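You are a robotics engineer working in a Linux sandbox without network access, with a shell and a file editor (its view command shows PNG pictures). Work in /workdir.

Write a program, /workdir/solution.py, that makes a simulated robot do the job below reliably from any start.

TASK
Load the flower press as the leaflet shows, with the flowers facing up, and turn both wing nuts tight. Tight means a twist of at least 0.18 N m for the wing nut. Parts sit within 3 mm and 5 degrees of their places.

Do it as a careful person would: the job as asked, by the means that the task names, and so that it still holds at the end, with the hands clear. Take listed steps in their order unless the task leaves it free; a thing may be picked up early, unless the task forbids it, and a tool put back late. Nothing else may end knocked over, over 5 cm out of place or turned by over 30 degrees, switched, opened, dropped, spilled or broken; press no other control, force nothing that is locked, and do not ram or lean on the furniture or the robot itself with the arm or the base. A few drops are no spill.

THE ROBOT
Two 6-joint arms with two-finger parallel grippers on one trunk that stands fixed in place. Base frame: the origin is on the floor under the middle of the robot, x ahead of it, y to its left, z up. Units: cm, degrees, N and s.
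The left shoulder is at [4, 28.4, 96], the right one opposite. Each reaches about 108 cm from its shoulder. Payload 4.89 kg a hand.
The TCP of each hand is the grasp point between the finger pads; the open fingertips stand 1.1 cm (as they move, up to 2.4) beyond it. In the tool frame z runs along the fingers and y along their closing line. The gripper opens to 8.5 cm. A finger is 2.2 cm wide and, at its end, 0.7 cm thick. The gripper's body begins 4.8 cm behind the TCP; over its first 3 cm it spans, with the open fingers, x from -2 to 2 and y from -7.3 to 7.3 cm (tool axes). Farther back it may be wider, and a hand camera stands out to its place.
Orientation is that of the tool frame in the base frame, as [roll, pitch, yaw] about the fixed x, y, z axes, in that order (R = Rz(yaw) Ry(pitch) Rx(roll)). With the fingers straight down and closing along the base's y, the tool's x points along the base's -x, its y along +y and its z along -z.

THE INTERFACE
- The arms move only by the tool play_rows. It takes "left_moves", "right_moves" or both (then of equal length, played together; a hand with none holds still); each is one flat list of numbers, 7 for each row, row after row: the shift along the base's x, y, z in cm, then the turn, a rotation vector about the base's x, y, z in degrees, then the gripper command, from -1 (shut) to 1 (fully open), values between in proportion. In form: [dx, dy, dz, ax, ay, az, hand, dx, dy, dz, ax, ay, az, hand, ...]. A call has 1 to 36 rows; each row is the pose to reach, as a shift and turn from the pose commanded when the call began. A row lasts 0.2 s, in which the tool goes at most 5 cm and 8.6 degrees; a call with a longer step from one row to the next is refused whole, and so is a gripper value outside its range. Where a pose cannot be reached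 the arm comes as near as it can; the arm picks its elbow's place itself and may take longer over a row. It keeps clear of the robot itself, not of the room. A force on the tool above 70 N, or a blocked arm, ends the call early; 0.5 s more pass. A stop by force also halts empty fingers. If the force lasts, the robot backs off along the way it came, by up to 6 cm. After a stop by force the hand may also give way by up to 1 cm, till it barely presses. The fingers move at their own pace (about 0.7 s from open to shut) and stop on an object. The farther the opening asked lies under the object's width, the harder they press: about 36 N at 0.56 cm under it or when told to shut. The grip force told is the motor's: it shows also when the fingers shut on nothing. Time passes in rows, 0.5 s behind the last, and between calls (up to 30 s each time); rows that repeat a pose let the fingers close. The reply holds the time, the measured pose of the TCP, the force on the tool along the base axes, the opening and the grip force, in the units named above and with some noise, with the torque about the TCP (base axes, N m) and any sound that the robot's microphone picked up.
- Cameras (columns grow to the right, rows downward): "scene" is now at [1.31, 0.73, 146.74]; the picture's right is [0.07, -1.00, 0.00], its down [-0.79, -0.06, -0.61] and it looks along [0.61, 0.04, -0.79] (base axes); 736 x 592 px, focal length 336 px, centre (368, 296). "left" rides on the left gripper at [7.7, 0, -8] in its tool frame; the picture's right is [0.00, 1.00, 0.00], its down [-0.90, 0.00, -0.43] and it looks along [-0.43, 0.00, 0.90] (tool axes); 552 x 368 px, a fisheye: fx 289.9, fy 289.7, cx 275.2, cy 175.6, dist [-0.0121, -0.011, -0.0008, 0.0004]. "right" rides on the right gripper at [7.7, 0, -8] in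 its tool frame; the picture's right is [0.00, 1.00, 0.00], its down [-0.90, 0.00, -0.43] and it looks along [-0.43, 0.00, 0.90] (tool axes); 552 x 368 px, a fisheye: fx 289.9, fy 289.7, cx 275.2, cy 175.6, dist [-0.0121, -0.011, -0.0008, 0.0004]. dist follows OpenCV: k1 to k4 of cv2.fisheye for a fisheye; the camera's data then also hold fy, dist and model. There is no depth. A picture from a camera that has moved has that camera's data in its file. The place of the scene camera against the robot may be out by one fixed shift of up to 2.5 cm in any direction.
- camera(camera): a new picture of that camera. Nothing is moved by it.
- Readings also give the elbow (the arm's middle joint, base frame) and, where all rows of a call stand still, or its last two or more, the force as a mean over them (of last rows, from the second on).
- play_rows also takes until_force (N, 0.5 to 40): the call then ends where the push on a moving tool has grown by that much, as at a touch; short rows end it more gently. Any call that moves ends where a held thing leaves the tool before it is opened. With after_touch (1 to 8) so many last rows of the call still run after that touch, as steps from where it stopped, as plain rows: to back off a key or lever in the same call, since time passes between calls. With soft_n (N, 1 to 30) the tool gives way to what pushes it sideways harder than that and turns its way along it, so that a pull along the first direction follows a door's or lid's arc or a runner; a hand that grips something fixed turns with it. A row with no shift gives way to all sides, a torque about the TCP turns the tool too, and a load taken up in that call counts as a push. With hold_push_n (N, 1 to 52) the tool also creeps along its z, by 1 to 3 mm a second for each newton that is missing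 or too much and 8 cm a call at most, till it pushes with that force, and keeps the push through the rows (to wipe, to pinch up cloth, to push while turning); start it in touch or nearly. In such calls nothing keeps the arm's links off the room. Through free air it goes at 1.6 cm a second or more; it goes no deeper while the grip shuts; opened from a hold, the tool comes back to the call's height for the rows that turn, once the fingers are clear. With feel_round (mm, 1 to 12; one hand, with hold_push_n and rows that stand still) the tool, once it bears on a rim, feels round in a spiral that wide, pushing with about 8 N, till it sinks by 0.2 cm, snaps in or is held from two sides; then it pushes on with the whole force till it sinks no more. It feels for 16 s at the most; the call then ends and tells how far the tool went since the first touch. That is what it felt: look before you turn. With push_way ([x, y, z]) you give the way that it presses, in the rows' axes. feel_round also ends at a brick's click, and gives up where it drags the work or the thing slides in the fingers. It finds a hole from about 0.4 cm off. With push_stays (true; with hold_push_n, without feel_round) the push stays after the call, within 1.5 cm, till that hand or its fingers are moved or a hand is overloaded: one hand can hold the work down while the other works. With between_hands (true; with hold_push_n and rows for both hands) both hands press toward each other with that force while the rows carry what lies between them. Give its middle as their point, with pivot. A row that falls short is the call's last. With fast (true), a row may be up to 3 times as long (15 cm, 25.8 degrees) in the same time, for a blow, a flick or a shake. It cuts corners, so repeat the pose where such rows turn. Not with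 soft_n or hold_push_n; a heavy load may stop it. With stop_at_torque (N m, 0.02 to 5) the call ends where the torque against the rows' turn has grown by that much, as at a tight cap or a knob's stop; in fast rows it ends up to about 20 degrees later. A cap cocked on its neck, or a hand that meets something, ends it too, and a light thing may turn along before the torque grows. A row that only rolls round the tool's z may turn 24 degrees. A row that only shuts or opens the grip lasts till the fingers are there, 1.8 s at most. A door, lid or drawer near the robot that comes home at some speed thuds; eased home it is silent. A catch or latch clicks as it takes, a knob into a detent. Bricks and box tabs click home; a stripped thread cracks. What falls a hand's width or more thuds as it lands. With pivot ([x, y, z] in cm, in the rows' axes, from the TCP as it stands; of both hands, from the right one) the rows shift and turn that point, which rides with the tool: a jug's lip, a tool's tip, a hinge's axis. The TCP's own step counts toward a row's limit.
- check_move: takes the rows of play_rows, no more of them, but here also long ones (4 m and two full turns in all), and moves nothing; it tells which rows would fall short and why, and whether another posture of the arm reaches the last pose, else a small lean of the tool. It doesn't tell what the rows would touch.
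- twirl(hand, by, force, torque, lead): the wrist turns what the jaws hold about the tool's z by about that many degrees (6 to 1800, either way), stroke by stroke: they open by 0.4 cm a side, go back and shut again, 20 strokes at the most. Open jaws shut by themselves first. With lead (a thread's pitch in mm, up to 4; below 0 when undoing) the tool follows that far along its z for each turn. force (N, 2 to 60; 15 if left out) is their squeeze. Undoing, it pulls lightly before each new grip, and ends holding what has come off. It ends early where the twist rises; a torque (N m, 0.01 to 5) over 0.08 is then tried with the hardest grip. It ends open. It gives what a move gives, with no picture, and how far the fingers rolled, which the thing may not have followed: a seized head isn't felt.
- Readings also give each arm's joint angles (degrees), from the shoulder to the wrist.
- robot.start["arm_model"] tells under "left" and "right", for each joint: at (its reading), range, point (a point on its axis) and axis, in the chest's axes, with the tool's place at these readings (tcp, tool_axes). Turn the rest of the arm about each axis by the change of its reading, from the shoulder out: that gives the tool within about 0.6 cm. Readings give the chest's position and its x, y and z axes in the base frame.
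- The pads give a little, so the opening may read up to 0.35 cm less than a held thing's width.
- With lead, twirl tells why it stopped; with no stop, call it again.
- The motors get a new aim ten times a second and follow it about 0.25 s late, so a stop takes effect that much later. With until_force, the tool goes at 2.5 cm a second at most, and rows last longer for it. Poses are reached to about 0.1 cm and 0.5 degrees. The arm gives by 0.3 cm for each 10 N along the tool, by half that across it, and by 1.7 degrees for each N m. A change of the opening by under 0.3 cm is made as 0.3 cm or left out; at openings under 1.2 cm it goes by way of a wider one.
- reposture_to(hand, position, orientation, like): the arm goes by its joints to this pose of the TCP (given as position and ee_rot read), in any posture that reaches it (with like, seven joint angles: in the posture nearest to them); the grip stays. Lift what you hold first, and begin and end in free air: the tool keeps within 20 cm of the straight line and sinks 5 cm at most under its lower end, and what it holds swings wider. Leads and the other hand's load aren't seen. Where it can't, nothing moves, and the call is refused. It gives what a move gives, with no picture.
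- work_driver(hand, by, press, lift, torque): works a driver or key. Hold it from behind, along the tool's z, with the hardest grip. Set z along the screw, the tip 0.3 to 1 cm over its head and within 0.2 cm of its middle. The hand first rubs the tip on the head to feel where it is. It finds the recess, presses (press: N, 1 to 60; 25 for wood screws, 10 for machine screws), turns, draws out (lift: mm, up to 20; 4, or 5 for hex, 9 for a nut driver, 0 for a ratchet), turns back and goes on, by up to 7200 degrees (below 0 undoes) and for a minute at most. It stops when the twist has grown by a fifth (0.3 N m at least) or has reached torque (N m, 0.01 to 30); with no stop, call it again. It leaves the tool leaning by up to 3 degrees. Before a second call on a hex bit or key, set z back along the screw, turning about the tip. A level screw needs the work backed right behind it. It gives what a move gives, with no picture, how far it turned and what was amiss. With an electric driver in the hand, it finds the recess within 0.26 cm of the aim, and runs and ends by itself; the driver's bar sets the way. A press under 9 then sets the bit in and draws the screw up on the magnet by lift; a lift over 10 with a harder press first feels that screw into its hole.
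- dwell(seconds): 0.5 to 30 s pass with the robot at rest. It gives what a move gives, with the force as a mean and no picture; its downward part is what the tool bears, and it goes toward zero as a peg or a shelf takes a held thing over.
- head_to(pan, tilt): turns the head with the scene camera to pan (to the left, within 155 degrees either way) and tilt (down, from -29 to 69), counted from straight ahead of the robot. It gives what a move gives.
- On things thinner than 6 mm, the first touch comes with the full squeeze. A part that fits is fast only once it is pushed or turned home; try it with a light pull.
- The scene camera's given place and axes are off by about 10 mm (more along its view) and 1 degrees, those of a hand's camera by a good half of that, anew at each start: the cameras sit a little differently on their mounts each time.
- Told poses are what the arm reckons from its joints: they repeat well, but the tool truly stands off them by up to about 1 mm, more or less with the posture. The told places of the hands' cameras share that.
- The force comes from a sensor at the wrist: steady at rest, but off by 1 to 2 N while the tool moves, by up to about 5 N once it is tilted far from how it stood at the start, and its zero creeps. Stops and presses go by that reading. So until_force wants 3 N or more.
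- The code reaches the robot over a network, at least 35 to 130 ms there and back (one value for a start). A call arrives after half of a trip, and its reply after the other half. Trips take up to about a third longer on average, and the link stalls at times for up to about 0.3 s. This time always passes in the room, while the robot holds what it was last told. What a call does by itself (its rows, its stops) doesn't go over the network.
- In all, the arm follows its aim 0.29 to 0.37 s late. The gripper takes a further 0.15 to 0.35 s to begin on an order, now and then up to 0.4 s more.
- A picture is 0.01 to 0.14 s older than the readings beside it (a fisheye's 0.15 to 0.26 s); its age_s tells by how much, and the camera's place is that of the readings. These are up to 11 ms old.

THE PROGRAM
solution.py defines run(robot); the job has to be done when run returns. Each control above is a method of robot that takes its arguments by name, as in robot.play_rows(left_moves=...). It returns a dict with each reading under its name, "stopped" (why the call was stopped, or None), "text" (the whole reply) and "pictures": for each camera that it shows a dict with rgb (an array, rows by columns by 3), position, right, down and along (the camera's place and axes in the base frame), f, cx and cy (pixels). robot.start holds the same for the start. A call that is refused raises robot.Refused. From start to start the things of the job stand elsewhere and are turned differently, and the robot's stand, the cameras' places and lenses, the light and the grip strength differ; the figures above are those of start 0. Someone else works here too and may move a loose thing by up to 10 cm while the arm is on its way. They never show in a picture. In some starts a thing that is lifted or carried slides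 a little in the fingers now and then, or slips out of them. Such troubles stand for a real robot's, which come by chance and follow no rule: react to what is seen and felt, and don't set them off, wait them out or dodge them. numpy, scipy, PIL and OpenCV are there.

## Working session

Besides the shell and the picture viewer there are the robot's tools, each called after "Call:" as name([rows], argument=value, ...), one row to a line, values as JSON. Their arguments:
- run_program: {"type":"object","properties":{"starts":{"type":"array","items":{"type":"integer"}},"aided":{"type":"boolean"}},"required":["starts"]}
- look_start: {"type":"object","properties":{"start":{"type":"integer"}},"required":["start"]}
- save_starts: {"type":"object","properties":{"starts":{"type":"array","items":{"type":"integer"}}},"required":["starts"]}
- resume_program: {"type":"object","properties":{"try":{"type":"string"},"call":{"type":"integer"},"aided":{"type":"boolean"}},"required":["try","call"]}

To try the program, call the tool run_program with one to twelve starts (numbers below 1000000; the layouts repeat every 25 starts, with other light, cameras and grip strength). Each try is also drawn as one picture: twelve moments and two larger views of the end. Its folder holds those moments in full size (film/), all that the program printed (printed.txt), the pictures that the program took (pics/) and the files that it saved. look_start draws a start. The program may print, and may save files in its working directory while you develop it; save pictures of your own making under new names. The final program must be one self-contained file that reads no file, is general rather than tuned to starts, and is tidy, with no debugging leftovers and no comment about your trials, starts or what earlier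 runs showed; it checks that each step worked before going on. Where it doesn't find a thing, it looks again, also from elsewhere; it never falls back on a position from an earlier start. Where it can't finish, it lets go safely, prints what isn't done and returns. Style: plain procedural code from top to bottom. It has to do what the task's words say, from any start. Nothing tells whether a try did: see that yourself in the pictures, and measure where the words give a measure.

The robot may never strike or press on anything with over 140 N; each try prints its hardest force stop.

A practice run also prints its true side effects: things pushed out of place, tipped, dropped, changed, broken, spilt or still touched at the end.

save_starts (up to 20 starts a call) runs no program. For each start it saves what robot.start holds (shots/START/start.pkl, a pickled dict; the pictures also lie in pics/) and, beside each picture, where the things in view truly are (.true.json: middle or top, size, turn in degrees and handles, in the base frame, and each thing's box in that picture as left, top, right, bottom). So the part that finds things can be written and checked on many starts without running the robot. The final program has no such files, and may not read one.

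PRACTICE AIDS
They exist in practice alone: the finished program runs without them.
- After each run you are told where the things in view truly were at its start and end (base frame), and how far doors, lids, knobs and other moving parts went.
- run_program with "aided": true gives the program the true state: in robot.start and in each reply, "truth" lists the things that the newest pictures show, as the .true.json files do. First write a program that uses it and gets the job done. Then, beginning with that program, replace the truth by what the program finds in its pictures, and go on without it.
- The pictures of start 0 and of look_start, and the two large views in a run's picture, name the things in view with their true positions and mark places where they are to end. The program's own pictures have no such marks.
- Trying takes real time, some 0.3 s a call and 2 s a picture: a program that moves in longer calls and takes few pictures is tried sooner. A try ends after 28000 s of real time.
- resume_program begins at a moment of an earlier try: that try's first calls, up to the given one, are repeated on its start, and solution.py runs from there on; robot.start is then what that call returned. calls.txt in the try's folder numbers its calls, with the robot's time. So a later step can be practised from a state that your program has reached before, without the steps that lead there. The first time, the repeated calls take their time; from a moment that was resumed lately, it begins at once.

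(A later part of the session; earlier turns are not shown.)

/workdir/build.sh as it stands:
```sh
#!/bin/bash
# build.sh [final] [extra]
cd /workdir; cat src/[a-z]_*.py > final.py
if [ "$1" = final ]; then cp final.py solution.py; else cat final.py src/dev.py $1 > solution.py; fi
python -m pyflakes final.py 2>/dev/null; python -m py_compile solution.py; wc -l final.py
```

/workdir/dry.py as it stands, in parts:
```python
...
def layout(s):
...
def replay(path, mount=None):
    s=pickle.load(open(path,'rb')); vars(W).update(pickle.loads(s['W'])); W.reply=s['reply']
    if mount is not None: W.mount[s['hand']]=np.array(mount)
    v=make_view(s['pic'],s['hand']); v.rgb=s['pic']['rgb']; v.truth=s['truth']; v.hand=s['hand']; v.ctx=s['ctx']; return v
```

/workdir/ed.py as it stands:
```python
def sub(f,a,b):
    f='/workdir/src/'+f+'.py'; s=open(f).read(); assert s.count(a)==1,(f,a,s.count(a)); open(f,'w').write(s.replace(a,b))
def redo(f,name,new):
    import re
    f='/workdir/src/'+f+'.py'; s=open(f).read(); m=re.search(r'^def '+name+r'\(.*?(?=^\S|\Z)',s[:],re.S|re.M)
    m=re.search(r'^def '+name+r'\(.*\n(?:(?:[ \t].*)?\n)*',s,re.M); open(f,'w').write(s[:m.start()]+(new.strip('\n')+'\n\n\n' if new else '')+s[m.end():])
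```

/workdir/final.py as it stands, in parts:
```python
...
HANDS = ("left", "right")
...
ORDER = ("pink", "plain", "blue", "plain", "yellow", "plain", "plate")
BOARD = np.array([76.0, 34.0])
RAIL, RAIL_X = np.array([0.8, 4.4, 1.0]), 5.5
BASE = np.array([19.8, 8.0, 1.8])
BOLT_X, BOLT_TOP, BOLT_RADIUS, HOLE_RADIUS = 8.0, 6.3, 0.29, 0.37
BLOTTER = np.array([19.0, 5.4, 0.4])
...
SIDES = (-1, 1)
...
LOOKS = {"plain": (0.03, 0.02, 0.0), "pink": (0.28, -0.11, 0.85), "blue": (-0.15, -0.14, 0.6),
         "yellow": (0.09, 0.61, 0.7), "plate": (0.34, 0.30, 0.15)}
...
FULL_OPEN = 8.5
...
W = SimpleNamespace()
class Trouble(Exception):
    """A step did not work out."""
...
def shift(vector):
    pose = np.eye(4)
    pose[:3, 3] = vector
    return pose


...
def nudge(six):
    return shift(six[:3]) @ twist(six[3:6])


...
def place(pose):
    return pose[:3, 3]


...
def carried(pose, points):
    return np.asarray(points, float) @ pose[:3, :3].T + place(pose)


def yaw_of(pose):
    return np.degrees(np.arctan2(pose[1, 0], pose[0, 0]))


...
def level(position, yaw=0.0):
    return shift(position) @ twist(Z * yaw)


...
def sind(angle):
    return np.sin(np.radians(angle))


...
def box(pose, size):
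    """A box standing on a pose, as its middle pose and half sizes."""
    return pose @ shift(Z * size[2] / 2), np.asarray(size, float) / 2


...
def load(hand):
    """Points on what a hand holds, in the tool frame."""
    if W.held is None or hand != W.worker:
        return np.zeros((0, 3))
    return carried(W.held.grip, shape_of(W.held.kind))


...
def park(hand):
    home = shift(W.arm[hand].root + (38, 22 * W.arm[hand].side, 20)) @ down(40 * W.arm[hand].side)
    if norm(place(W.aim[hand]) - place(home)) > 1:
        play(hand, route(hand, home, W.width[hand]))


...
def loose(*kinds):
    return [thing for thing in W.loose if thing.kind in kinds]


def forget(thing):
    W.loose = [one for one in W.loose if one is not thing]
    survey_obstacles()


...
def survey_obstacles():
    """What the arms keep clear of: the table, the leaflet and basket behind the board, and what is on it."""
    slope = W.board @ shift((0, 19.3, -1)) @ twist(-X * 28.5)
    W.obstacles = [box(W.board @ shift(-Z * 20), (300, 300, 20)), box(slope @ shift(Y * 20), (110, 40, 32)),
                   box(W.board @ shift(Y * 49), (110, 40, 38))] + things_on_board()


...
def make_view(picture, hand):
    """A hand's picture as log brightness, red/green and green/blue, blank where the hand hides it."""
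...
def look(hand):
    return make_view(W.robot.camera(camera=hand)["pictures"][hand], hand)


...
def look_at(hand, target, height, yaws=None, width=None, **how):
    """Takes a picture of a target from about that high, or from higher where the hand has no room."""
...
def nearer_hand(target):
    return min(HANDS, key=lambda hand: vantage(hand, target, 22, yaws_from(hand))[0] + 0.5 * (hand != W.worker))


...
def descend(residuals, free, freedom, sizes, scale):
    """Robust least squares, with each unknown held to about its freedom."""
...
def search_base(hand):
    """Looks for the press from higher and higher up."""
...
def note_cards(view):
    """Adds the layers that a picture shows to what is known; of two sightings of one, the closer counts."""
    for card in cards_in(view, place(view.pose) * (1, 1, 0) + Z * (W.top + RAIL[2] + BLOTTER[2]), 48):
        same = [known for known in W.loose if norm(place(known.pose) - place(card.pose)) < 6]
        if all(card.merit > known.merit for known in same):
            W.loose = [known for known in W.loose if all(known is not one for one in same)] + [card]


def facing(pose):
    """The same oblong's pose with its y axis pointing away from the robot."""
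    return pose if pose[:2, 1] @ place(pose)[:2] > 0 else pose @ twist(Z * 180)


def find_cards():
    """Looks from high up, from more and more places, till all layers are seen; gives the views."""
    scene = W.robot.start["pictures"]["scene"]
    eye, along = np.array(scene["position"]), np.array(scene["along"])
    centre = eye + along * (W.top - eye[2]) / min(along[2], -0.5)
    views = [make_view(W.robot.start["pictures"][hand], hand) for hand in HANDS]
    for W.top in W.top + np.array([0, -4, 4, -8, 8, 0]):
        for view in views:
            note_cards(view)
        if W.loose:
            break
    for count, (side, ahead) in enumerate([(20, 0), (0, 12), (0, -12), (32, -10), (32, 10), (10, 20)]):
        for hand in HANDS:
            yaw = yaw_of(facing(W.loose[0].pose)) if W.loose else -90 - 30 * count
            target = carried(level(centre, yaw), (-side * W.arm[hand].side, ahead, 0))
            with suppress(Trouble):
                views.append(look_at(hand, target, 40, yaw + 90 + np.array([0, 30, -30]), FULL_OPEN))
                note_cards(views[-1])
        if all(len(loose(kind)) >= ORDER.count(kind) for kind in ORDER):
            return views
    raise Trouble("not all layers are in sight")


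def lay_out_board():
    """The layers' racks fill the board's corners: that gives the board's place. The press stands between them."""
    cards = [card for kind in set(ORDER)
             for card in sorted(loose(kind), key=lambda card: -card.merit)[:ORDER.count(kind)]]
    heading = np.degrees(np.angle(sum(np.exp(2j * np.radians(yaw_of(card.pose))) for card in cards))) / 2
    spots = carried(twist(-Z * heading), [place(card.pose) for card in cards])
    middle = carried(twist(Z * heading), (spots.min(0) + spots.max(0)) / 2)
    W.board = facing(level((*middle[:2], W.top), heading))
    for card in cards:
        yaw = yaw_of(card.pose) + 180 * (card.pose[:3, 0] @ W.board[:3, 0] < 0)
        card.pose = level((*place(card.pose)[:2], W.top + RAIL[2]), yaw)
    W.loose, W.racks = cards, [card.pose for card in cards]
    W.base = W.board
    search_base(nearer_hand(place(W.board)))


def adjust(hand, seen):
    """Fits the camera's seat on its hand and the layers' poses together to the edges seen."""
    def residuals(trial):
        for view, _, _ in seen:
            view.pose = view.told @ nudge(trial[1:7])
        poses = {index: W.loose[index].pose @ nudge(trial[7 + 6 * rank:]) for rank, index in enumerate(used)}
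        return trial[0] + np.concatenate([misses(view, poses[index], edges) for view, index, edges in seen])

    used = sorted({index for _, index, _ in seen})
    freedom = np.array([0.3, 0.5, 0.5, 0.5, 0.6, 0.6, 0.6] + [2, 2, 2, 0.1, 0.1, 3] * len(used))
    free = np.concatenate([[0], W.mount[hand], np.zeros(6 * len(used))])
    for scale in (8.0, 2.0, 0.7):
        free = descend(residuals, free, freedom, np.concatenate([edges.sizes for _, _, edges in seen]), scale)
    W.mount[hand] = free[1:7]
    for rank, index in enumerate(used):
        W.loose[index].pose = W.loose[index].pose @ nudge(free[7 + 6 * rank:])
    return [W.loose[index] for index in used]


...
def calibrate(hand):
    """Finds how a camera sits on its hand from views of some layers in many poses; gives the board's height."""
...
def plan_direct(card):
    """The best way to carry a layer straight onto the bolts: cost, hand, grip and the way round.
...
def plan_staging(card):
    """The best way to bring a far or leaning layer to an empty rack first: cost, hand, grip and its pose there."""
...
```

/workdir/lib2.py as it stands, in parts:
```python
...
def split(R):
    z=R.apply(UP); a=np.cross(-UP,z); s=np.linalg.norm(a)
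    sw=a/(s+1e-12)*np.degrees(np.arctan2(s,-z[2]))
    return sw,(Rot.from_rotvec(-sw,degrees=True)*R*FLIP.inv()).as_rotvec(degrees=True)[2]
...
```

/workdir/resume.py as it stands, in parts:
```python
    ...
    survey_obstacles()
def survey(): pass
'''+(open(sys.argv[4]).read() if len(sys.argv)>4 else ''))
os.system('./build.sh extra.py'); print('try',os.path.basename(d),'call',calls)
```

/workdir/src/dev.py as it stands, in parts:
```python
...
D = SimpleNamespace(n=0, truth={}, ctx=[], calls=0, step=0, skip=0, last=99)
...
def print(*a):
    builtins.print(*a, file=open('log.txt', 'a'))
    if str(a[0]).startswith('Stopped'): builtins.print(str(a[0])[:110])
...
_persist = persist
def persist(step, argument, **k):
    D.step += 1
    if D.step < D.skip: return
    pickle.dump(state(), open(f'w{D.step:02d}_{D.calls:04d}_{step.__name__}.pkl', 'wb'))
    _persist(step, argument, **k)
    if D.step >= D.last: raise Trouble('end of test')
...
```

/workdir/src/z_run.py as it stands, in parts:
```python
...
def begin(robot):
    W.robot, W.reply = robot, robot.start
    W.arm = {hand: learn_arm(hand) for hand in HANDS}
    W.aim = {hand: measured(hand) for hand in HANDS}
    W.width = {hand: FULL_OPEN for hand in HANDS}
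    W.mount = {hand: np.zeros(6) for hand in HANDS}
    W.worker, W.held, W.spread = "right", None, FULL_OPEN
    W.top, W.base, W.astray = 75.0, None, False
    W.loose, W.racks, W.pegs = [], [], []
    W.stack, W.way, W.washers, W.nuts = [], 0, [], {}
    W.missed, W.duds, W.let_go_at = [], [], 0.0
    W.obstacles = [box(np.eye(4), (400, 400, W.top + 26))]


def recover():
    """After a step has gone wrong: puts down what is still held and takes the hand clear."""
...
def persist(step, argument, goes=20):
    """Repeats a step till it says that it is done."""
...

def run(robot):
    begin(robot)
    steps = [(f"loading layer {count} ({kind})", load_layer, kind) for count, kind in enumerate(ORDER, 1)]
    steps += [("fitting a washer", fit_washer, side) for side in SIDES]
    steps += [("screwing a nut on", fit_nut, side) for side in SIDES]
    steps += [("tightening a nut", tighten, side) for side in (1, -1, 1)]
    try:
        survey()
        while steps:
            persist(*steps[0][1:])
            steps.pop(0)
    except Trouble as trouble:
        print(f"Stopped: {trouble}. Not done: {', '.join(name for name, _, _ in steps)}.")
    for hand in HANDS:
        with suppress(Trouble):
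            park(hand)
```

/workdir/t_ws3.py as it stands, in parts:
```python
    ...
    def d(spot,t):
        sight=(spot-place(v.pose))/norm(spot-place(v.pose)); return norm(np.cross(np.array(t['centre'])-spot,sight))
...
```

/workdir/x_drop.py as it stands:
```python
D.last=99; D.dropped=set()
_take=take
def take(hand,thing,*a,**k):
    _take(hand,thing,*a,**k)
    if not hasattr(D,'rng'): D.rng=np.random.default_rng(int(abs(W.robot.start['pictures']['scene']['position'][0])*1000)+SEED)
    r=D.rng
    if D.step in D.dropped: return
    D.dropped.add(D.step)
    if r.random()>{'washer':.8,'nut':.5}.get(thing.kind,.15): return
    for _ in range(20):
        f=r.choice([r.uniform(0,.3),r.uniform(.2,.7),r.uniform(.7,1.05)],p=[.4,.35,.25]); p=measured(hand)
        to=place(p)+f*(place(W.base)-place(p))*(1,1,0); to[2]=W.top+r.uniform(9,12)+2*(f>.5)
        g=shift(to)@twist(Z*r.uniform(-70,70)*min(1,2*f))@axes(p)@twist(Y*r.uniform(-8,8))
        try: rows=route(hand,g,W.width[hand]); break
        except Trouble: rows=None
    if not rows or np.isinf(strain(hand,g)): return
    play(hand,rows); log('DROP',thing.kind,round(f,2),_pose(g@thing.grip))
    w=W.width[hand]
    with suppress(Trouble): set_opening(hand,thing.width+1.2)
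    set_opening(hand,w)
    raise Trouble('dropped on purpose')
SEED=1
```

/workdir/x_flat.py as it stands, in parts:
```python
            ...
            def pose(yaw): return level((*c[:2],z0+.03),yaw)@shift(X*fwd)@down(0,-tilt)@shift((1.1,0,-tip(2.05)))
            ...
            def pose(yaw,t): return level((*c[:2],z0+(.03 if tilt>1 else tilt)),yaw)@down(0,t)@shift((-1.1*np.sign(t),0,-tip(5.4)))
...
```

```bash
cd /workdir && cp -r src src_v6 && cat ed.py && cat > /tmp/e1.py <<'EOF'
from ed import *
sub('a_head', '''RAIL, RAIL_X = np.array([0.8, 4.4, 1.0]), 5.5
''', '''RAIL, RAIL_X = np.array([0.8, 4.4, 1.0]), 5.5
RACKS = np.array(list(product((-26.5, 26.5), (-12.5, -4.1, 4.3, 12.7), RAIL[2:])))
''')
redo('e_survey', 'find_cards', '''def racked(board):
    """The layers seen that lie where the board has room for a rack, each with that rack's pose."""
    pairs = [(card, board @ shift(rack)) for card, rack in product(W.loose, RACKS)]
    return [(card, rack) for card, rack in pairs
            if norm((place(card.pose) - place(rack))[:2]) < 3.7 and abs(card.pose[:3, 0] @ rack[:3, 1]) < sind(8)]


def find_board():
    """The board lies so that as many as can be of the layers seen are on its racks."""
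    def residuals(trial):
        offs = [inv(W.board @ nudge(trial) @ inv(W.board) @ rack) @ card.pose for card, rack in pairs]
        return np.ravel([(off[0, 3], off[1, 3], 10 * off[0, 0] * off[1, 0]) for off in offs])

    guesses = [level((*place(card.pose)[:2], W.top + RAIL[2]), yaw_of(facing(card.pose))) @ shift(-rack)
               for card, rack in product(W.loose, RACKS)]
    W.board = max(guesses, key=lambda guess: len(racked(guess)))
    for scale in (3.0, 1.0, 0.4):
        pairs = racked(W.board)
        free = descend(residuals, np.zeros(6), np.array([9, 9, 1e-6, 1e-6, 1e-6, 9]),
                       np.repeat([4 * card.merit for card, _ in pairs], 3), scale)
        W.board = W.board @ nudge(free)


def all_layers_among(cards):
    return all(sum(card.kind == kind for card in cards) >= ORDER.count(kind) for kind in ORDER)


def find_cards():
    """Looks from high up, from more and more places, till all layers are seen on their racks; gives the views."""
    scene = W.robot.start["pictures"]["scene"]
    eye, along = np.array(scene["position"]), np.array(scene["along"])
    centre = eye + along * (W.top - eye[2]) / min(along[2], -0.5)
    views = [make_view(W.robot.start["pictures"][hand], hand) for hand in HANDS]
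    for W.top in W.top + np.array([0, -4, 4, -8, 8, 0]):
        for view in views:
            note_cards(view)
        if W.loose:
            break
    for count, (side, ahead) in enumerate([(20, 0), (0, 12), (0, -12), (32, -10), (32, 10), (10, 20)]):
        for hand in HANDS:
            yaw = -90 - 30 * count
            if W.loose:
                find_board()
                yaw = yaw_of(W.board)
            target = carried(level(centre, yaw), (-side * W.arm[hand].side, ahead, 0))
            with suppress(Trouble):
                views.append(look_at(hand, target, 40, yaw + 90 + np.array([0, 30, -30]), FULL_OPEN))
                note_cards(views[-1])
        if all_layers_among(W.loose):
            find_board()
            if all_layers_among([card for card, _ in racked(W.board)]):
                break
            centre = place(W.board)
    return views
''')
redo('e_survey', 'lay_out_board', '''def lay_out_board():
    """Keeps the sightings that fit the kit best, those on racks first, and finds the press between the racks."""
    if W.loose:
        find_board()
        W.racks = [rack for _, rack in racked(W.board)]
        for card in W.loose:
            card.lost = True
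        for card, rack in racked(W.board):
            card.pose, card.lost = rack, False
    cards = [card for card in W.loose if all(np.abs(carried(inv(W.board), place(card.pose))[:2]) < BOARD / 2 + 5)]
    if not all_layers_among(cards):
        raise Trouble("not all layers are in sight")
    cards.sort(key=lambda card: card.lost - card.merit)
    W.loose = [card for kind in LOOKS for card in [card for card in cards if card.kind == kind][:ORDER.count(kind)]]
    W.base = W.board
    search_base(nearer_hand(place(W.board)))
''')
EOF
python /tmp/e1.py 2>&1 || PYTHONPATH=. python /tmp/e1.py; ./build.sh
cat > t_sv.py <<'EOF'
exec(open('dry.py').read())
import glob,re
from multiprocessing import Pool
def one(d):
    s=int(d.split('start')[1])%25
    ps=sorted(glob.glob(d+'/p0*.pkl'))[:8]; last=None
    for p in ps:
        c=pickle.load(open(p,'rb'))
        if c['ctx']!=['survey'] or pickle.loads(c['W']).get('base') is not None: break
        last=p
    if last is None: return d+' none'
    B=layout(s)[1]
    v=replay(last); note_cards(v); find_board(); off=inv(B)@W.board
    r=racked(W.board)
    return f"{d[5:]} {last[-7:-4]} seen {len(W.loose)} racked {len(r)} all {all_layers_among([c for c,_ in r])} off {np.round(place(off)[:2],1)} {yaw_of(off):.1f} worst {max(norm((place(c.pose)-place(k))[:2]) for c,k in r):.1f}"
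with Pool(8) as P:
    for l in P.map(one, sorted(glob.glob('runs/03[6-9]_*')+glob.glob('runs/04*'))): print(l)
EOF
nproc; python t_sv.py
```

```text
def sub(f,a,b):
    f='/workdir/src/'+f+'.py'; s=open(f).read(); assert s.count(a)==1,(f,a,s.count(a)); open(f,'w').write(s.replace(a,b))
def redo(f,name,new):
    import re
    f='/workdir/src/'+f+'.py'; s=open(f).read(); m=re.search(r'^def '+name+r'\(.*?(?=^\S|\Z)',s[:],re.S|re.M)
    m=re.search(r'^def '+name+r'\(.*\n(?:(?:[ \t].*)?\n)*',s,re.M); open(f,'w').write(s[:m.start()]+(new.strip('\n')+'\n\n\n' if new else '')+s[m.end():])
2075 final.py
2
runs/036_start0 none
runs/036_start25 none
runs/036_start50 none
runs/037_start200 none
runs/037_start201 none
runs/037_start202 none
runs/037_start203 none
runs/037_start204 none
runs/037_start205 none
runs/037_start206 none
runs/037_start207 none
runs/037_start208 none
runs/037_start209 none
runs/037_start210 none
runs/037_start211 none
runs/038_start0 none
runs/038_start25 none
runs/038_start33 none
runs/038_start50 none
runs/038_start58 none
runs/038_start8 none
runs/039_start0 none
runs/039_start25 none
runs/039_start33 none
runs/039_start34 none
runs/039_start8 none
runs/039_start9 none
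040_start212 002 seen 8 racked 7 all True off [0.6 0.2] 0.1 worst 0.4
040_start213 002 seen 7 racked 7 all True off [1.3 0.5] -0.1 worst 1.0
040_start214 002 seen 7 racked 7 all True off [0.1 0.6] 0.3 worst 0.1
040_start215 002 seen 7 racked 7 all True off [ 0.3 -0.8] 0.3 worst 0.8
040_start216 002 seen 7 racked 7 all True off [-0.3 -0.5] 0.1 worst 0.3
040_start217 002 seen 7 racked 7 all True off [ 0.2 -0.6] -0.4 worst 0.2
040_start218 002 seen 7 racked 7 all True off [-0.3  0.4] -0.0 worst 0.6
040_start219 002 seen 7 racked 7 all True off [0.5 0.4] 0.1 worst 0.6
040_start220 002 seen 7 racked 7 all True off [-0.5 -0.5] -0.3 worst 0.6
040_start221 004 seen 7 racked 7 all True off [ 0.4 -0.1] 0.0 worst 1.5
040_start222 002 seen 7 racked 7 all True off [ 0.  -0.3] -0.6 worst 0.2
040_start223 002 seen 7 racked 7 all True off [-0.3  0.1] -0.1 worst 0.1
041_start224 002 seen 7 racked 7 all True off [0.2 0.5] 1.2 worst 0.5
041_start225 002 seen 8 racked 7 all True off [-0.1  0.5] -0.1 worst 0.6
041_start226 002 seen 7 racked 7 all True off [0.1 0.1] 0.9 worst 1.0
041_start227 002 seen 7 racked 7 all True off [ 0.  -0.3] -0.5 worst 0.3
041_start228 002 seen 7 racked 7 all True off [0.6 0.3] -1.3 worst 0.5
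041_start229 002 seen 7 racked 7 all True off [-0.2 -0.2] -0.1 worst 0.4
041_start230 002 seen 7 racked 7 all True off [-0.5  0.1] 0.3 worst 0.9
041_start231 002 seen 7 racked 7 all True off [0.2 0.4] 0.4 worst 1.2
041_start232 002 seen 7 racked 7 all True off [0.  0.1] -0.2 worst 0.2
041_start233 002 seen 7 racked 7 all True off [ 0.1 -0.1] -0.7 worst 0.4
041_start234 002 seen 7 racked 7 all True off [-0.1 -0. ] -0.4 worst 0.3
041_start235 002 seen 7 racked 7 all True off [0.3 0.2] 0.1 worst 0.6
042_start236 004 seen 7 racked 7 all True off [0.  0.3] 0.3 worst 0.8
042_start237 002 seen 7 racked 7 all True off [ 0.5 -0.4] -0.7 worst 0.9
042_start238 002 seen 7 racked 7 all True off [ 0.2 -0.2] -0.2 worst 0.4
042_start239 002 seen 7 racked 7 all True off [-0.1 -0.3] -0.6 worst 0.2
042_start240 002 seen 7 racked 7 all True off [0.1 0.1] 1.0 worst 0.7
042_start241 002 seen 7 racked 7 all True off [0.8 0.8] 1.1 worst 0.7
042_start242 002 seen 7 racked 7 all True off [0.2 0.1] -0.4 worst 0.3
042_start243 002 seen 7 racked 7 all True off [ 0.2 -0.4] 1.0 worst 1.0
042_start244 002 seen 7 racked 7 all True off [-0.  -0.6] -0.9 worst 1.0
042_start245 002 seen 7 racked 7 all True off [-0.1  0.1] 1.0 worst 0.3
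042_start246 002 seen 7 racked 7 all True off [-0.2  0.6] -0.0 worst 0.4
042_start247 002 seen 7 racked 7 all True off [ 0.3 -0.5] 0.1 worst 0.6
043_start248 002 seen 7 racked 7 all True off [0.3 0.1] -0.1 worst 0.1
043_start249 002 seen 7 racked 7 all True off [ 0.8 -0.2] -0.2 worst 0.5
043_start250 002 seen 7 racked 7 all True off [ 0.5 -0.1] -1.2 worst 0.3
043_start251 004 seen 7 racked 7 all True off [-0.1  0.2] -0.4 worst 1.1
043_start252 002 seen 7 racked 7 all True off [-0.  -0.1] 0.0 worst 0.2
043_start253 002 seen 8 racked 7 all True off [-0.4 -0.2] -1.1 worst 0.4
043_start254 002 seen 7 racked 7 all True off [ 0.6 -0.1] 0.9 worst 0.4
043_start255 002 seen 7 racked 7 all True off [ 0.9 -0.1] -0.1 worst 1.7
043_start256 002 seen 8 racked 7 all True off [ 0.4 -0.3] -0.4 worst 0.8
043_start257 002 seen 7 racked 7 all True off [-0.  -0.3] 0.2 worst 0.5
043_start258 002 seen 7 racked 7 all True off [ 0.2 -0.6] 0.4 worst 0.4
043_start259 002 seen 7 racked 7 all True off [-0.1 -0.1] -0.1 worst 0.1
044_start300 002 seen 7 racked 7 all True off [-0.2 -0.2] -1.3 worst 0.3
044_start301 004 seen 7 racked 7 all True off [ 0.6 -0.3] 0.1 worst 0.9
044_start302 002 seen 7 racked 7 all True off [-0.5  0.3] -0.2 worst 1.0
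044_start303 002 seen 7 racked 7 all True off [-0.2 -0.1] 0.6 worst 0.4
044_start304 002 seen 7 racked 7 all True off [ 0.6 -0.1] 0.2 worst 0.3
044_start305 002 seen 7 racked 7 all True off [-0.8 -0.6] 0.4 worst 0.5
044_start306 002 seen 7 racked 7 all True off [0.1 0.4] -0.4 worst 0.3
044_start307 002 seen 7 racked 7 all True off [ 0.1 -0.5] -0.7 worst 0.3
044_start308 002 seen 7 racked 7 all True off [-0.2 -0.3] -0.2 worst 0.9
044_start309 002 seen 7 racked 7 all True off [ 0.1 -0.1] 0.5 worst 0.8
044_start310 002 seen 7 racked 7 all True off [-0.3 -0.1] 0.1 worst 1.3
044_start311 002 seen 9 racked 7 all True off [0.4 0.1] -0.1 worst 0.7
```

```bash
cd /workdir && cat > /tmp/e2.py <<'EOF'
from ed import *
sub('e_survey', "np.repeat([4 * card.merit for card, _ in pairs], 3)", "np.repeat([card.merit for card, _ in pairs], 3)")
redo('e_survey', 'find_cards', '''def find_cards():
    """Looks from high up, from more and more places, till all layers are seen on their racks."""
    scene = W.robot.start["pictures"]["scene"]
    eye, along = np.array(scene["position"]), np.array(scene["along"])
    centre = eye + along * (W.top - eye[2]) / min(along[2], -0.5)
    views = [look(hand) for hand in HANDS]
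    for W.top in W.top + np.array([0, -4, 4, -8, 8, 0]):
        for view in views:
            note_cards(view)
        if W.loose:
            break
    for count, (side, ahead) in enumerate([(20, 0), (0, 12), (0, -12), (32, -10), (32, 10), (10, 20)]):
        for hand in HANDS:
            yaw = yaw_of(find_board()) if W.loose else -90 - 30 * count
            target = carried(level(centre, yaw), (-side * W.arm[hand].side, ahead, 0))
            with suppress(Trouble):
                note_cards(look_at(hand, target, 40, yaw + 90 + np.array([0, 30, -30]), FULL_OPEN))
        if W.loose and all_layers_among([card for card, _ in racked(find_board())]):
            return
''')
redo('e_survey', 'find_board', '''def find_board():
    """The board's pose that has as many as can be of the layers seen on its racks."""
    def residuals(trial):
        offs = [inv(board @ nudge(trial) @ inv(board) @ rack) @ card.pose for card, rack in pairs]
        return np.ravel([(off[0, 3], off[1, 3], 20 * off[0, 0] * off[1, 0]) for off in offs])

    guesses = [level((*place(card.pose)[:2], W.top + RAIL[2]), yaw_of(facing(card.pose))) @ shift(-rack)
               for card, rack in product(W.loose, RACKS)]
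    board = max(guesses, key=lambda guess: len(racked(guess)))
    for scale in (3.0, 1.0, 0.4):
        pairs = racked(board)
        merits = np.repeat([card.merit for card, _ in pairs], 3)
        board = board @ nudge(descend(residuals, np.zeros(6), np.array([9, 9, 1e-6, 1e-6, 1e-6, 9]), merits, scale))
    return board
''')
redo('e_survey', 'lay_out_board', '''def lay_out_board():
    """Keeps the sightings that fit the kit best, those on racks first, and finds the press between the racks."""
    if not W.loose:
        raise Trouble("no layer is in sight")
    W.board = find_board()
    pairs = racked(W.board)
    for card in W.loose:
        card.lost = all(card is not one for one, _ in pairs)
    for card, rack in pairs:
        card.pose = rack
    cards = [card for card in sorted(W.loose, key=lambda card: card.lost - card.merit)
             if all(np.abs(carried(inv(W.board), place(card.pose))[:2]) < BOARD / 2 + 5)]
    if not all_layers_among(cards):
        raise Trouble("not all layers are in sight")
    W.loose = [card for kind in LOOKS for card in [one for one in cards if one.kind == kind][:ORDER.count(kind)]]
    W.racks, W.base = [rack for _, rack in pairs], W.board
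    search_base(nearer_hand(place(W.board)))
''')
sub('e_survey', '''        W.loose[index].pose = W.loose[index].pose @ nudge(free[7 + 6 * rank:])
''', '''        W.loose[index].pose, W.loose[index].merit = W.loose[index].pose @ nudge(free[7 + 6 * rank:]), 0.5
''')
redo('e_survey', 'survey', '''def survey():
    """Finds the board, the base and the layers, and calibrates both hand cameras on them."""
    W.loose, W.obstacles = [], [box(np.eye(4), (400, 400, W.top + 26))]
    find_cards()
    lay_out_board()
    W.top = np.mean([calibrate(hand) for hand in HANDS])
    lay_out_board()
    return True
''')
sub('z_run', '''    W.obstacles = [box(np.eye(4), (400, 400, W.top + 26))]
''', '')
redo('z_run', 'persist', '''def persist(goes, step, *arguments):
    """Repeats a step till it says that it is done."""
    reason = "it got no further"
    for _ in range(goes):
        try:
            if step(*arguments):
                return
        except Trouble as trouble:
            reason = str(trouble)
            print("Trying again:", reason)
            recover()
    raise Trouble(reason)
''')
redo('z_run', 'run', '''def run(robot):
    begin(robot)
    steps = [("finding the kit", 3, survey)]
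    steps += [(f"loading layer {count} ({kind})", 20, load_layer, kind) for count, kind in enumerate(ORDER, 1)]
    steps += [("fitting a washer", 20, fit_washer, side) for side in SIDES]
    steps += [("screwing a nut on", 20, fit_nut, side) for side in SIDES]
    steps += [("tightening a nut", 10, tighten, side) for side in (1, -1, 1)]
    try:
        while steps:
            persist(*steps[0][1:])
            steps.pop(0)
    except Trouble as trouble:
        print(f"Stopped: {trouble}. Not done: {', '.join(step[0] for step in steps)}.")
    for hand in HANDS:
        with suppress(Trouble):
            park(hand)
''')
sub('dev', '''def persist(step, argument, **k):
    D.step += 1
''', '''def persist(goes, step, *argument):
    D.step += step.__name__ != 'survey'
''')
sub('dev', "_persist(step, argument, **k)", "_persist(goes, step, *argument)")
EOF
PYTHONPATH=. python /tmp/e2.py; python - <<'EOF'
s=open('/workdir/src/z_run.py').read().rstrip('\n')+'\n'; open('/workdir/src/z_run.py','w').write(s)
EOF
./build.sh; cat resume.py; cat t_plan.py; grep -n "persist\|survey" x_drop.py x_stress2.py
```

```text
2064 final.py
"""resume.py RUN STEP [LAST] [extra.py]: builds solution.py that goes on from that step of that run."""
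import sys,glob,base64,os,pickle
d=sorted(glob.glob(f'runs/{sys.argv[1]}*'))[0]; f=glob.glob(f'{d}/w{int(sys.argv[2]):02d}_*.pkl')[0]; calls=int(os.path.basename(f).split('_')[1])
last=int(sys.argv[3]) if len(sys.argv)>3 else 99
open('extra.py','w').write(f'''
import base64
D.skip, D.last, D.calls = {int(sys.argv[2])}, {last}, {calls}
def begin(robot):
    vars(W).update(pickle.loads(base64.b64decode({base64.b64encode(open(f,'rb').read())!r})))
    W.robot, W.reply = robot, robot.start
    survey_obstacles()
def survey(): pass
'''+(open(sys.argv[4]).read() if len(sys.argv)>4 else ''))
os.system('./build.sh extra.py'); print('try',os.path.basename(d),'call',calls)
import pickle,json,time,sys
exec(open('final.py').read())
def layout(s):
    st=pickle.load(open(f'shots/{s}/start.pkl','rb')); th={}
    for c in ['scene','left','right']:
        for t in json.load(open(f'shots/{s}/pics/000_{c}.true.json'))['things']: th[(t['name'],tuple(t['centre']))]=t
    begin(SimpleNamespace(start=st)); th=list(th.values())
    pl=[t for t in th if t['name']=='press plate'][0]; B=level((*pl['centre'][:2],75),pl['yaw'])@shift((-26.5,4.1,0))
    W.cards=[SimpleNamespace(kind=k,pose=B@shift((x,y,1))) for k,x,y in [('plain',-26.5,-12.5),('pink',-26.5,-4.1),('plain',-26.5,4.3),('yellow',-26.5,12.7),('plate',26.5,-4.1),('blue',26.5,4.3),('plain',26.5,12.7)]]
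    b=[t for t in th if t['name']=='press base'][0]; W.base=level(b['centre'],b['yaw']); lay_out_board(); return th
if __name__=='__main__':
  for s in range(25):
    layout(s); o=''; t0=time.time()
    for kind in ORDER:
        for _ in range(2):
            cards=[c for c in W.cards if c.kind==kind]
            plans=[(*plan_direct(c),c,True) for c in cards]
            if min(p[0] for p in plans)>4: plans+=[(*plan_staging(c),c,False) for c in cards]
            cost,hand,grip,goal,card,direct=min(plans,key=lambda p:p[0])
            if np.isinf(cost): o+=f' {kind}:NONE'; break
            W.worker=hand; z=grip[:3,2]
            o+=f" {kind[:3]}:{hand[0]}{cost:.1f}"+(f"t{tilt_of(grip):.0f}" if tilt_of(grip)>1 else '')+('' if direct else f"S(o{grip[0,3]:.0f},l{z[1]*57:.0f})")
            if direct: W.stack.append(kind); W.way=goal; W.cards=[c for c in W.cards if c is not card]; survey_obstacles(); break
            card.pose=goal; survey_obstacles()
    print(s,o,f'{time.time()-t0:.0f}s')
x_stress2.py:31:    survey(); D.mode=mode=MODES[seed%len(MODES)]; log('MODE',mode); goes=0; last=0; D.on=False
x_stress2.py:33:    for k in ORDER[:n]: _persist(load_layer,k)
```

```bash
cd /workdir && cat > t_sv2.py <<'EOF'
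exec(open('dry.py').read())
import glob
from multiprocessing import Pool
def one(d):
    global look_at
    s=int(d.split('start')[1])%25
    ps=[(p,pickle.load(open(p,'rb'))) for p in sorted(glob.glob(d+'/p0*.pkl'))[:30]]
    ps=[(p,c) for p,c in ps if c['ctx'][:1]==['survey']]
    last=[p for p,c in ps if c['ctx']==['survey'] and pickle.loads(c['W']).get('base') is None][-1]
    th,B,_,base=layout(s)
    v=replay(last); note_cards(v)
    cal={h:[c for p,c in ps if c['ctx'][-1]=='calibrate' and c['hand']==h] for h in HANDS}
    def la(hand,*a,**k):
        if not cal[hand]: raise Trouble('none')
        c=cal[hand].pop(0); W.reply=c['reply']; return make_view(c['pic'],hand)
    globals()['look_at']=la; globals()['search_base']=lambda h: None
    try:
        lay_out_board(); o1=inv(B)@W.board
        W.top=np.mean([calibrate(h) for h in HANDS]); lay_out_board(); off=inv(B)@W.board
    except Trouble as t: return f"{d} {t}"
    return f"{d[5:]} first {np.round(place(o1)[:2],1)} {yaw_of(o1):.1f} then {np.round(place(off),2)} {yaw_of(off):.2f} lost {sum(c.lost for c in W.loose)} cal {sum(c.merit==.5 for c in W.loose)}"
with Pool(2) as P:
    for l in P.imap(one, sorted(glob.glob('runs/04[34]*'))): print(l,flush=True)
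EOF
time python t_sv2.py
```

```text
043_start248 first [0.3 0.1] -0.1 then [ 0.07 -0.05 -0.04] -0.07 lost 0 cal 3
043_start249 first [ 0.8 -0.2] -0.1 then [ 0.04 -0.02 -0.06] -0.05 lost 0 cal 3
043_start250 first [ 0.5 -0.1] -1.0 then [ 0.09 -0.18 -0.05] -0.23 lost 0 cal 3
043_start251 first [-0.1  0.2] -0.3 then [ 0.08 -0.02  0.01] -0.06 lost 0 cal 3
043_start252 first [-0.  -0.1] -0.1 then [-0.04 -0.02 -0.01] -0.13 lost 0 cal 3
043_start253 first [-0.4 -0.2] -0.9 then [ 0.01 -0.06 -0.03] -0.12 lost 0 cal 3
043_start254 first [ 0.6 -0.1] 0.6 then [ 0.09  0.07 -0.01] 0.11 lost 0 cal 3
043_start255 first [ 0.9 -0.1] -0.1 then [ 0.    0.03 -0.02] -0.02 lost 0 cal 3
043_start256 first [ 0.4 -0.3] -0.2 then [-0.06 -0.13 -0.05] -0.14 lost 0 cal 3
043_start257 first [-0.  -0.3] 0.2 then [-0.05  0.02 -0.03] 0.11 lost 0 cal 3
043_start258 first [ 0.2 -0.6] 0.3 then [ 0.01 -0.2  -0.05] -0.29 lost 0 cal 3
043_start259 first [-0.1 -0.1] -0.1 then [-0.02 -0.04 -0.03] -0.08 lost 0 cal 3
044_start300 first [-0.2 -0.2] -1.2 then [ 0.01 -0.18 -0.06] -0.40 lost 0 cal 3
044_start301 first [ 0.6 -0.4] -0.2 then [ 0.08 -0.19 -0.01] -0.27 lost 0 cal 3
044_start302 first [-0.5  0.3] -0.2 then [ 0.04  0.06 -0.05] 0.01 lost 0 cal 3
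044_start303 first [-0.2 -0.1] 0.5 then [-0.1   0.02 -0.05] 0.18 lost 0 cal 3
044_start304 first [ 0.6 -0.1] 0.2 then [ 0.12 -0.03 -0.01] -0.00 lost 0 cal 3
044_start305 first [-0.8 -0.6] 0.2 then [-0.12  0.04 -0.02] 0.21 lost 0 cal 3
044_start306 first [0.1 0.4] -0.3 then [ 0.08  0.13 -0.02] 0.15 lost 0 cal 3
044_start307 first [ 0.1 -0.5] -0.6 then [ 0.14 -0.22 -0.  ] -0.21 lost 0 cal 3
044_start308 first [-0.2 -0.3] -0.1 then [ 0.05 -0.09 -0.11] -0.18 lost 0 cal 3
044_start309 first [ 0.1 -0.1] 0.3 then [ 0.04  0.01 -0.05] 0.08 lost 0 cal 3
044_start310 first [-0.3 -0.1] 0.0 then [-0.09 -0.08 -0.02] -0.00 lost 0 cal 3
044_start311 first [0.4 0.2] 0.1 then [-0.01  0.05 -0.12] 0.06 lost 0 cal 3
real	8m33.970s
user	16m22.230s
sys	0m2.061s
```

```bash
cd /workdir && cat > t_pl2.py <<'EOF'
exec(open('dry.py').read())
from multiprocessing import Pool
def one(s):
    out=[]
    for dx,dy,dz in ((0,0,0),(.7,.7,0),(-.7,-.7,0),(.7,-.7,0),(-.7,.7,0)):
        th,B,cards,base=layout(s); W.board=B@shift((dx,dy,0)); W.base=base
        for c in cards: c.lost=False; c.overturned=False; c.pose=shift(B[:3,:3]@(dx,dy,0))@c.pose
        W.loose=cards; W.racks=[c.pose for c in cards]; survey_obstacles(); worst=0; st=0
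        for kind in ORDER:
            for _ in range(2):
                cs=loose(kind)
                plans=[(*plan_direct(c),c,True) for c in cs]
                if min(p[0] for p in plans)>4: plans+=[(*plan_staging(c),c,False) for c in cs]
                cost,hand,grip,goal,card,direct=min(plans,key=lambda p:p[0]); worst=max(worst,cost)
                if np.isinf(cost): st=kind; break
                W.worker=hand
                if direct: W.stack.append(kind); W.way=goal; forget(card); break
                card.pose=goal; survey_obstacles(); st+=1
            if np.isinf(cost): break
        out.append(f"{worst:.1f}/{st}")
    return f"{s} "+' '.join(out)
with Pool(2) as P:
    for l in P.imap(one, range(25)): print(l,flush=True)
EOF
time python t_pl2.py
```

```text
0 5.1/0 5.5/0 3.7/0 5.0/0 4.4/0
1 6.4/0 6.4/1 5.4/0 6.4/1 5.9/0
2 7.5/1 8.3/1 7.2/1 7.7/1 7.2/1
3 3.6/0 5.0/0 2.7/0 3.2/0 4.1/0
4 2.7/0 2.7/0 2.7/0 2.7/0 2.7/0
5 1.8/0 1.7/0 2.1/0 1.7/0 1.9/0
6 6.7/1 7.2/1 6.5/1 6.9/1 6.7/1
7 2.7/0 2.7/0 2.7/0 2.7/0 2.7/0
8 6.9/1 7.9/1 6.9/1 7.4/1 6.9/1
9 0.0/0 0.0/0 0.0/0 0.0/0 0.0/0
10 9.5/1 10.6/1 8.6/1 9.0/1 10.0/1
11 2.7/0 2.7/0 2.1/0 2.7/0 2.7/0
12 5.1/0 5.5/0 3.7/0 4.9/0 4.3/0
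13 7.0/1 8.0/1 6.9/1 7.4/1 6.9/1
14 0.0/0 0.0/0 0.0/0 0.0/0 0.0/0
15 5.2/0 5.5/0 3.8/0 4.9/0 4.4/0
16 0.0/0 0.0/0 0.0/0 0.0/0 0.0/0
17 0.3/0 0.3/0 0.3/0 0.6/0 0.1/0
18 0.3/0 0.3/0 0.3/0 0.6/0 0.1/0
19 0.8/0 0.5/0 1.0/0 0.8/0 0.7/0
20 5.1/0 5.5/0 3.7/0 4.8/0 4.3/0
21 7.0/1 8.0/1 7.1/1 7.5/1 7.0/1
22 9.7/1 10.7/1 9.0/1 9.6/1 10.7/1
23 0.0/0 0.0/0 0.0/0 0.0/0 0.0/0
24 6.4/1 6.4/1 5.4/0 6.4/1 5.9/0
real	0m29.308s
user	0m55.465s
sys	0m0.178s
```

```bash
cd /workdir && ./build.sh
```

```text
2064 final.py
```

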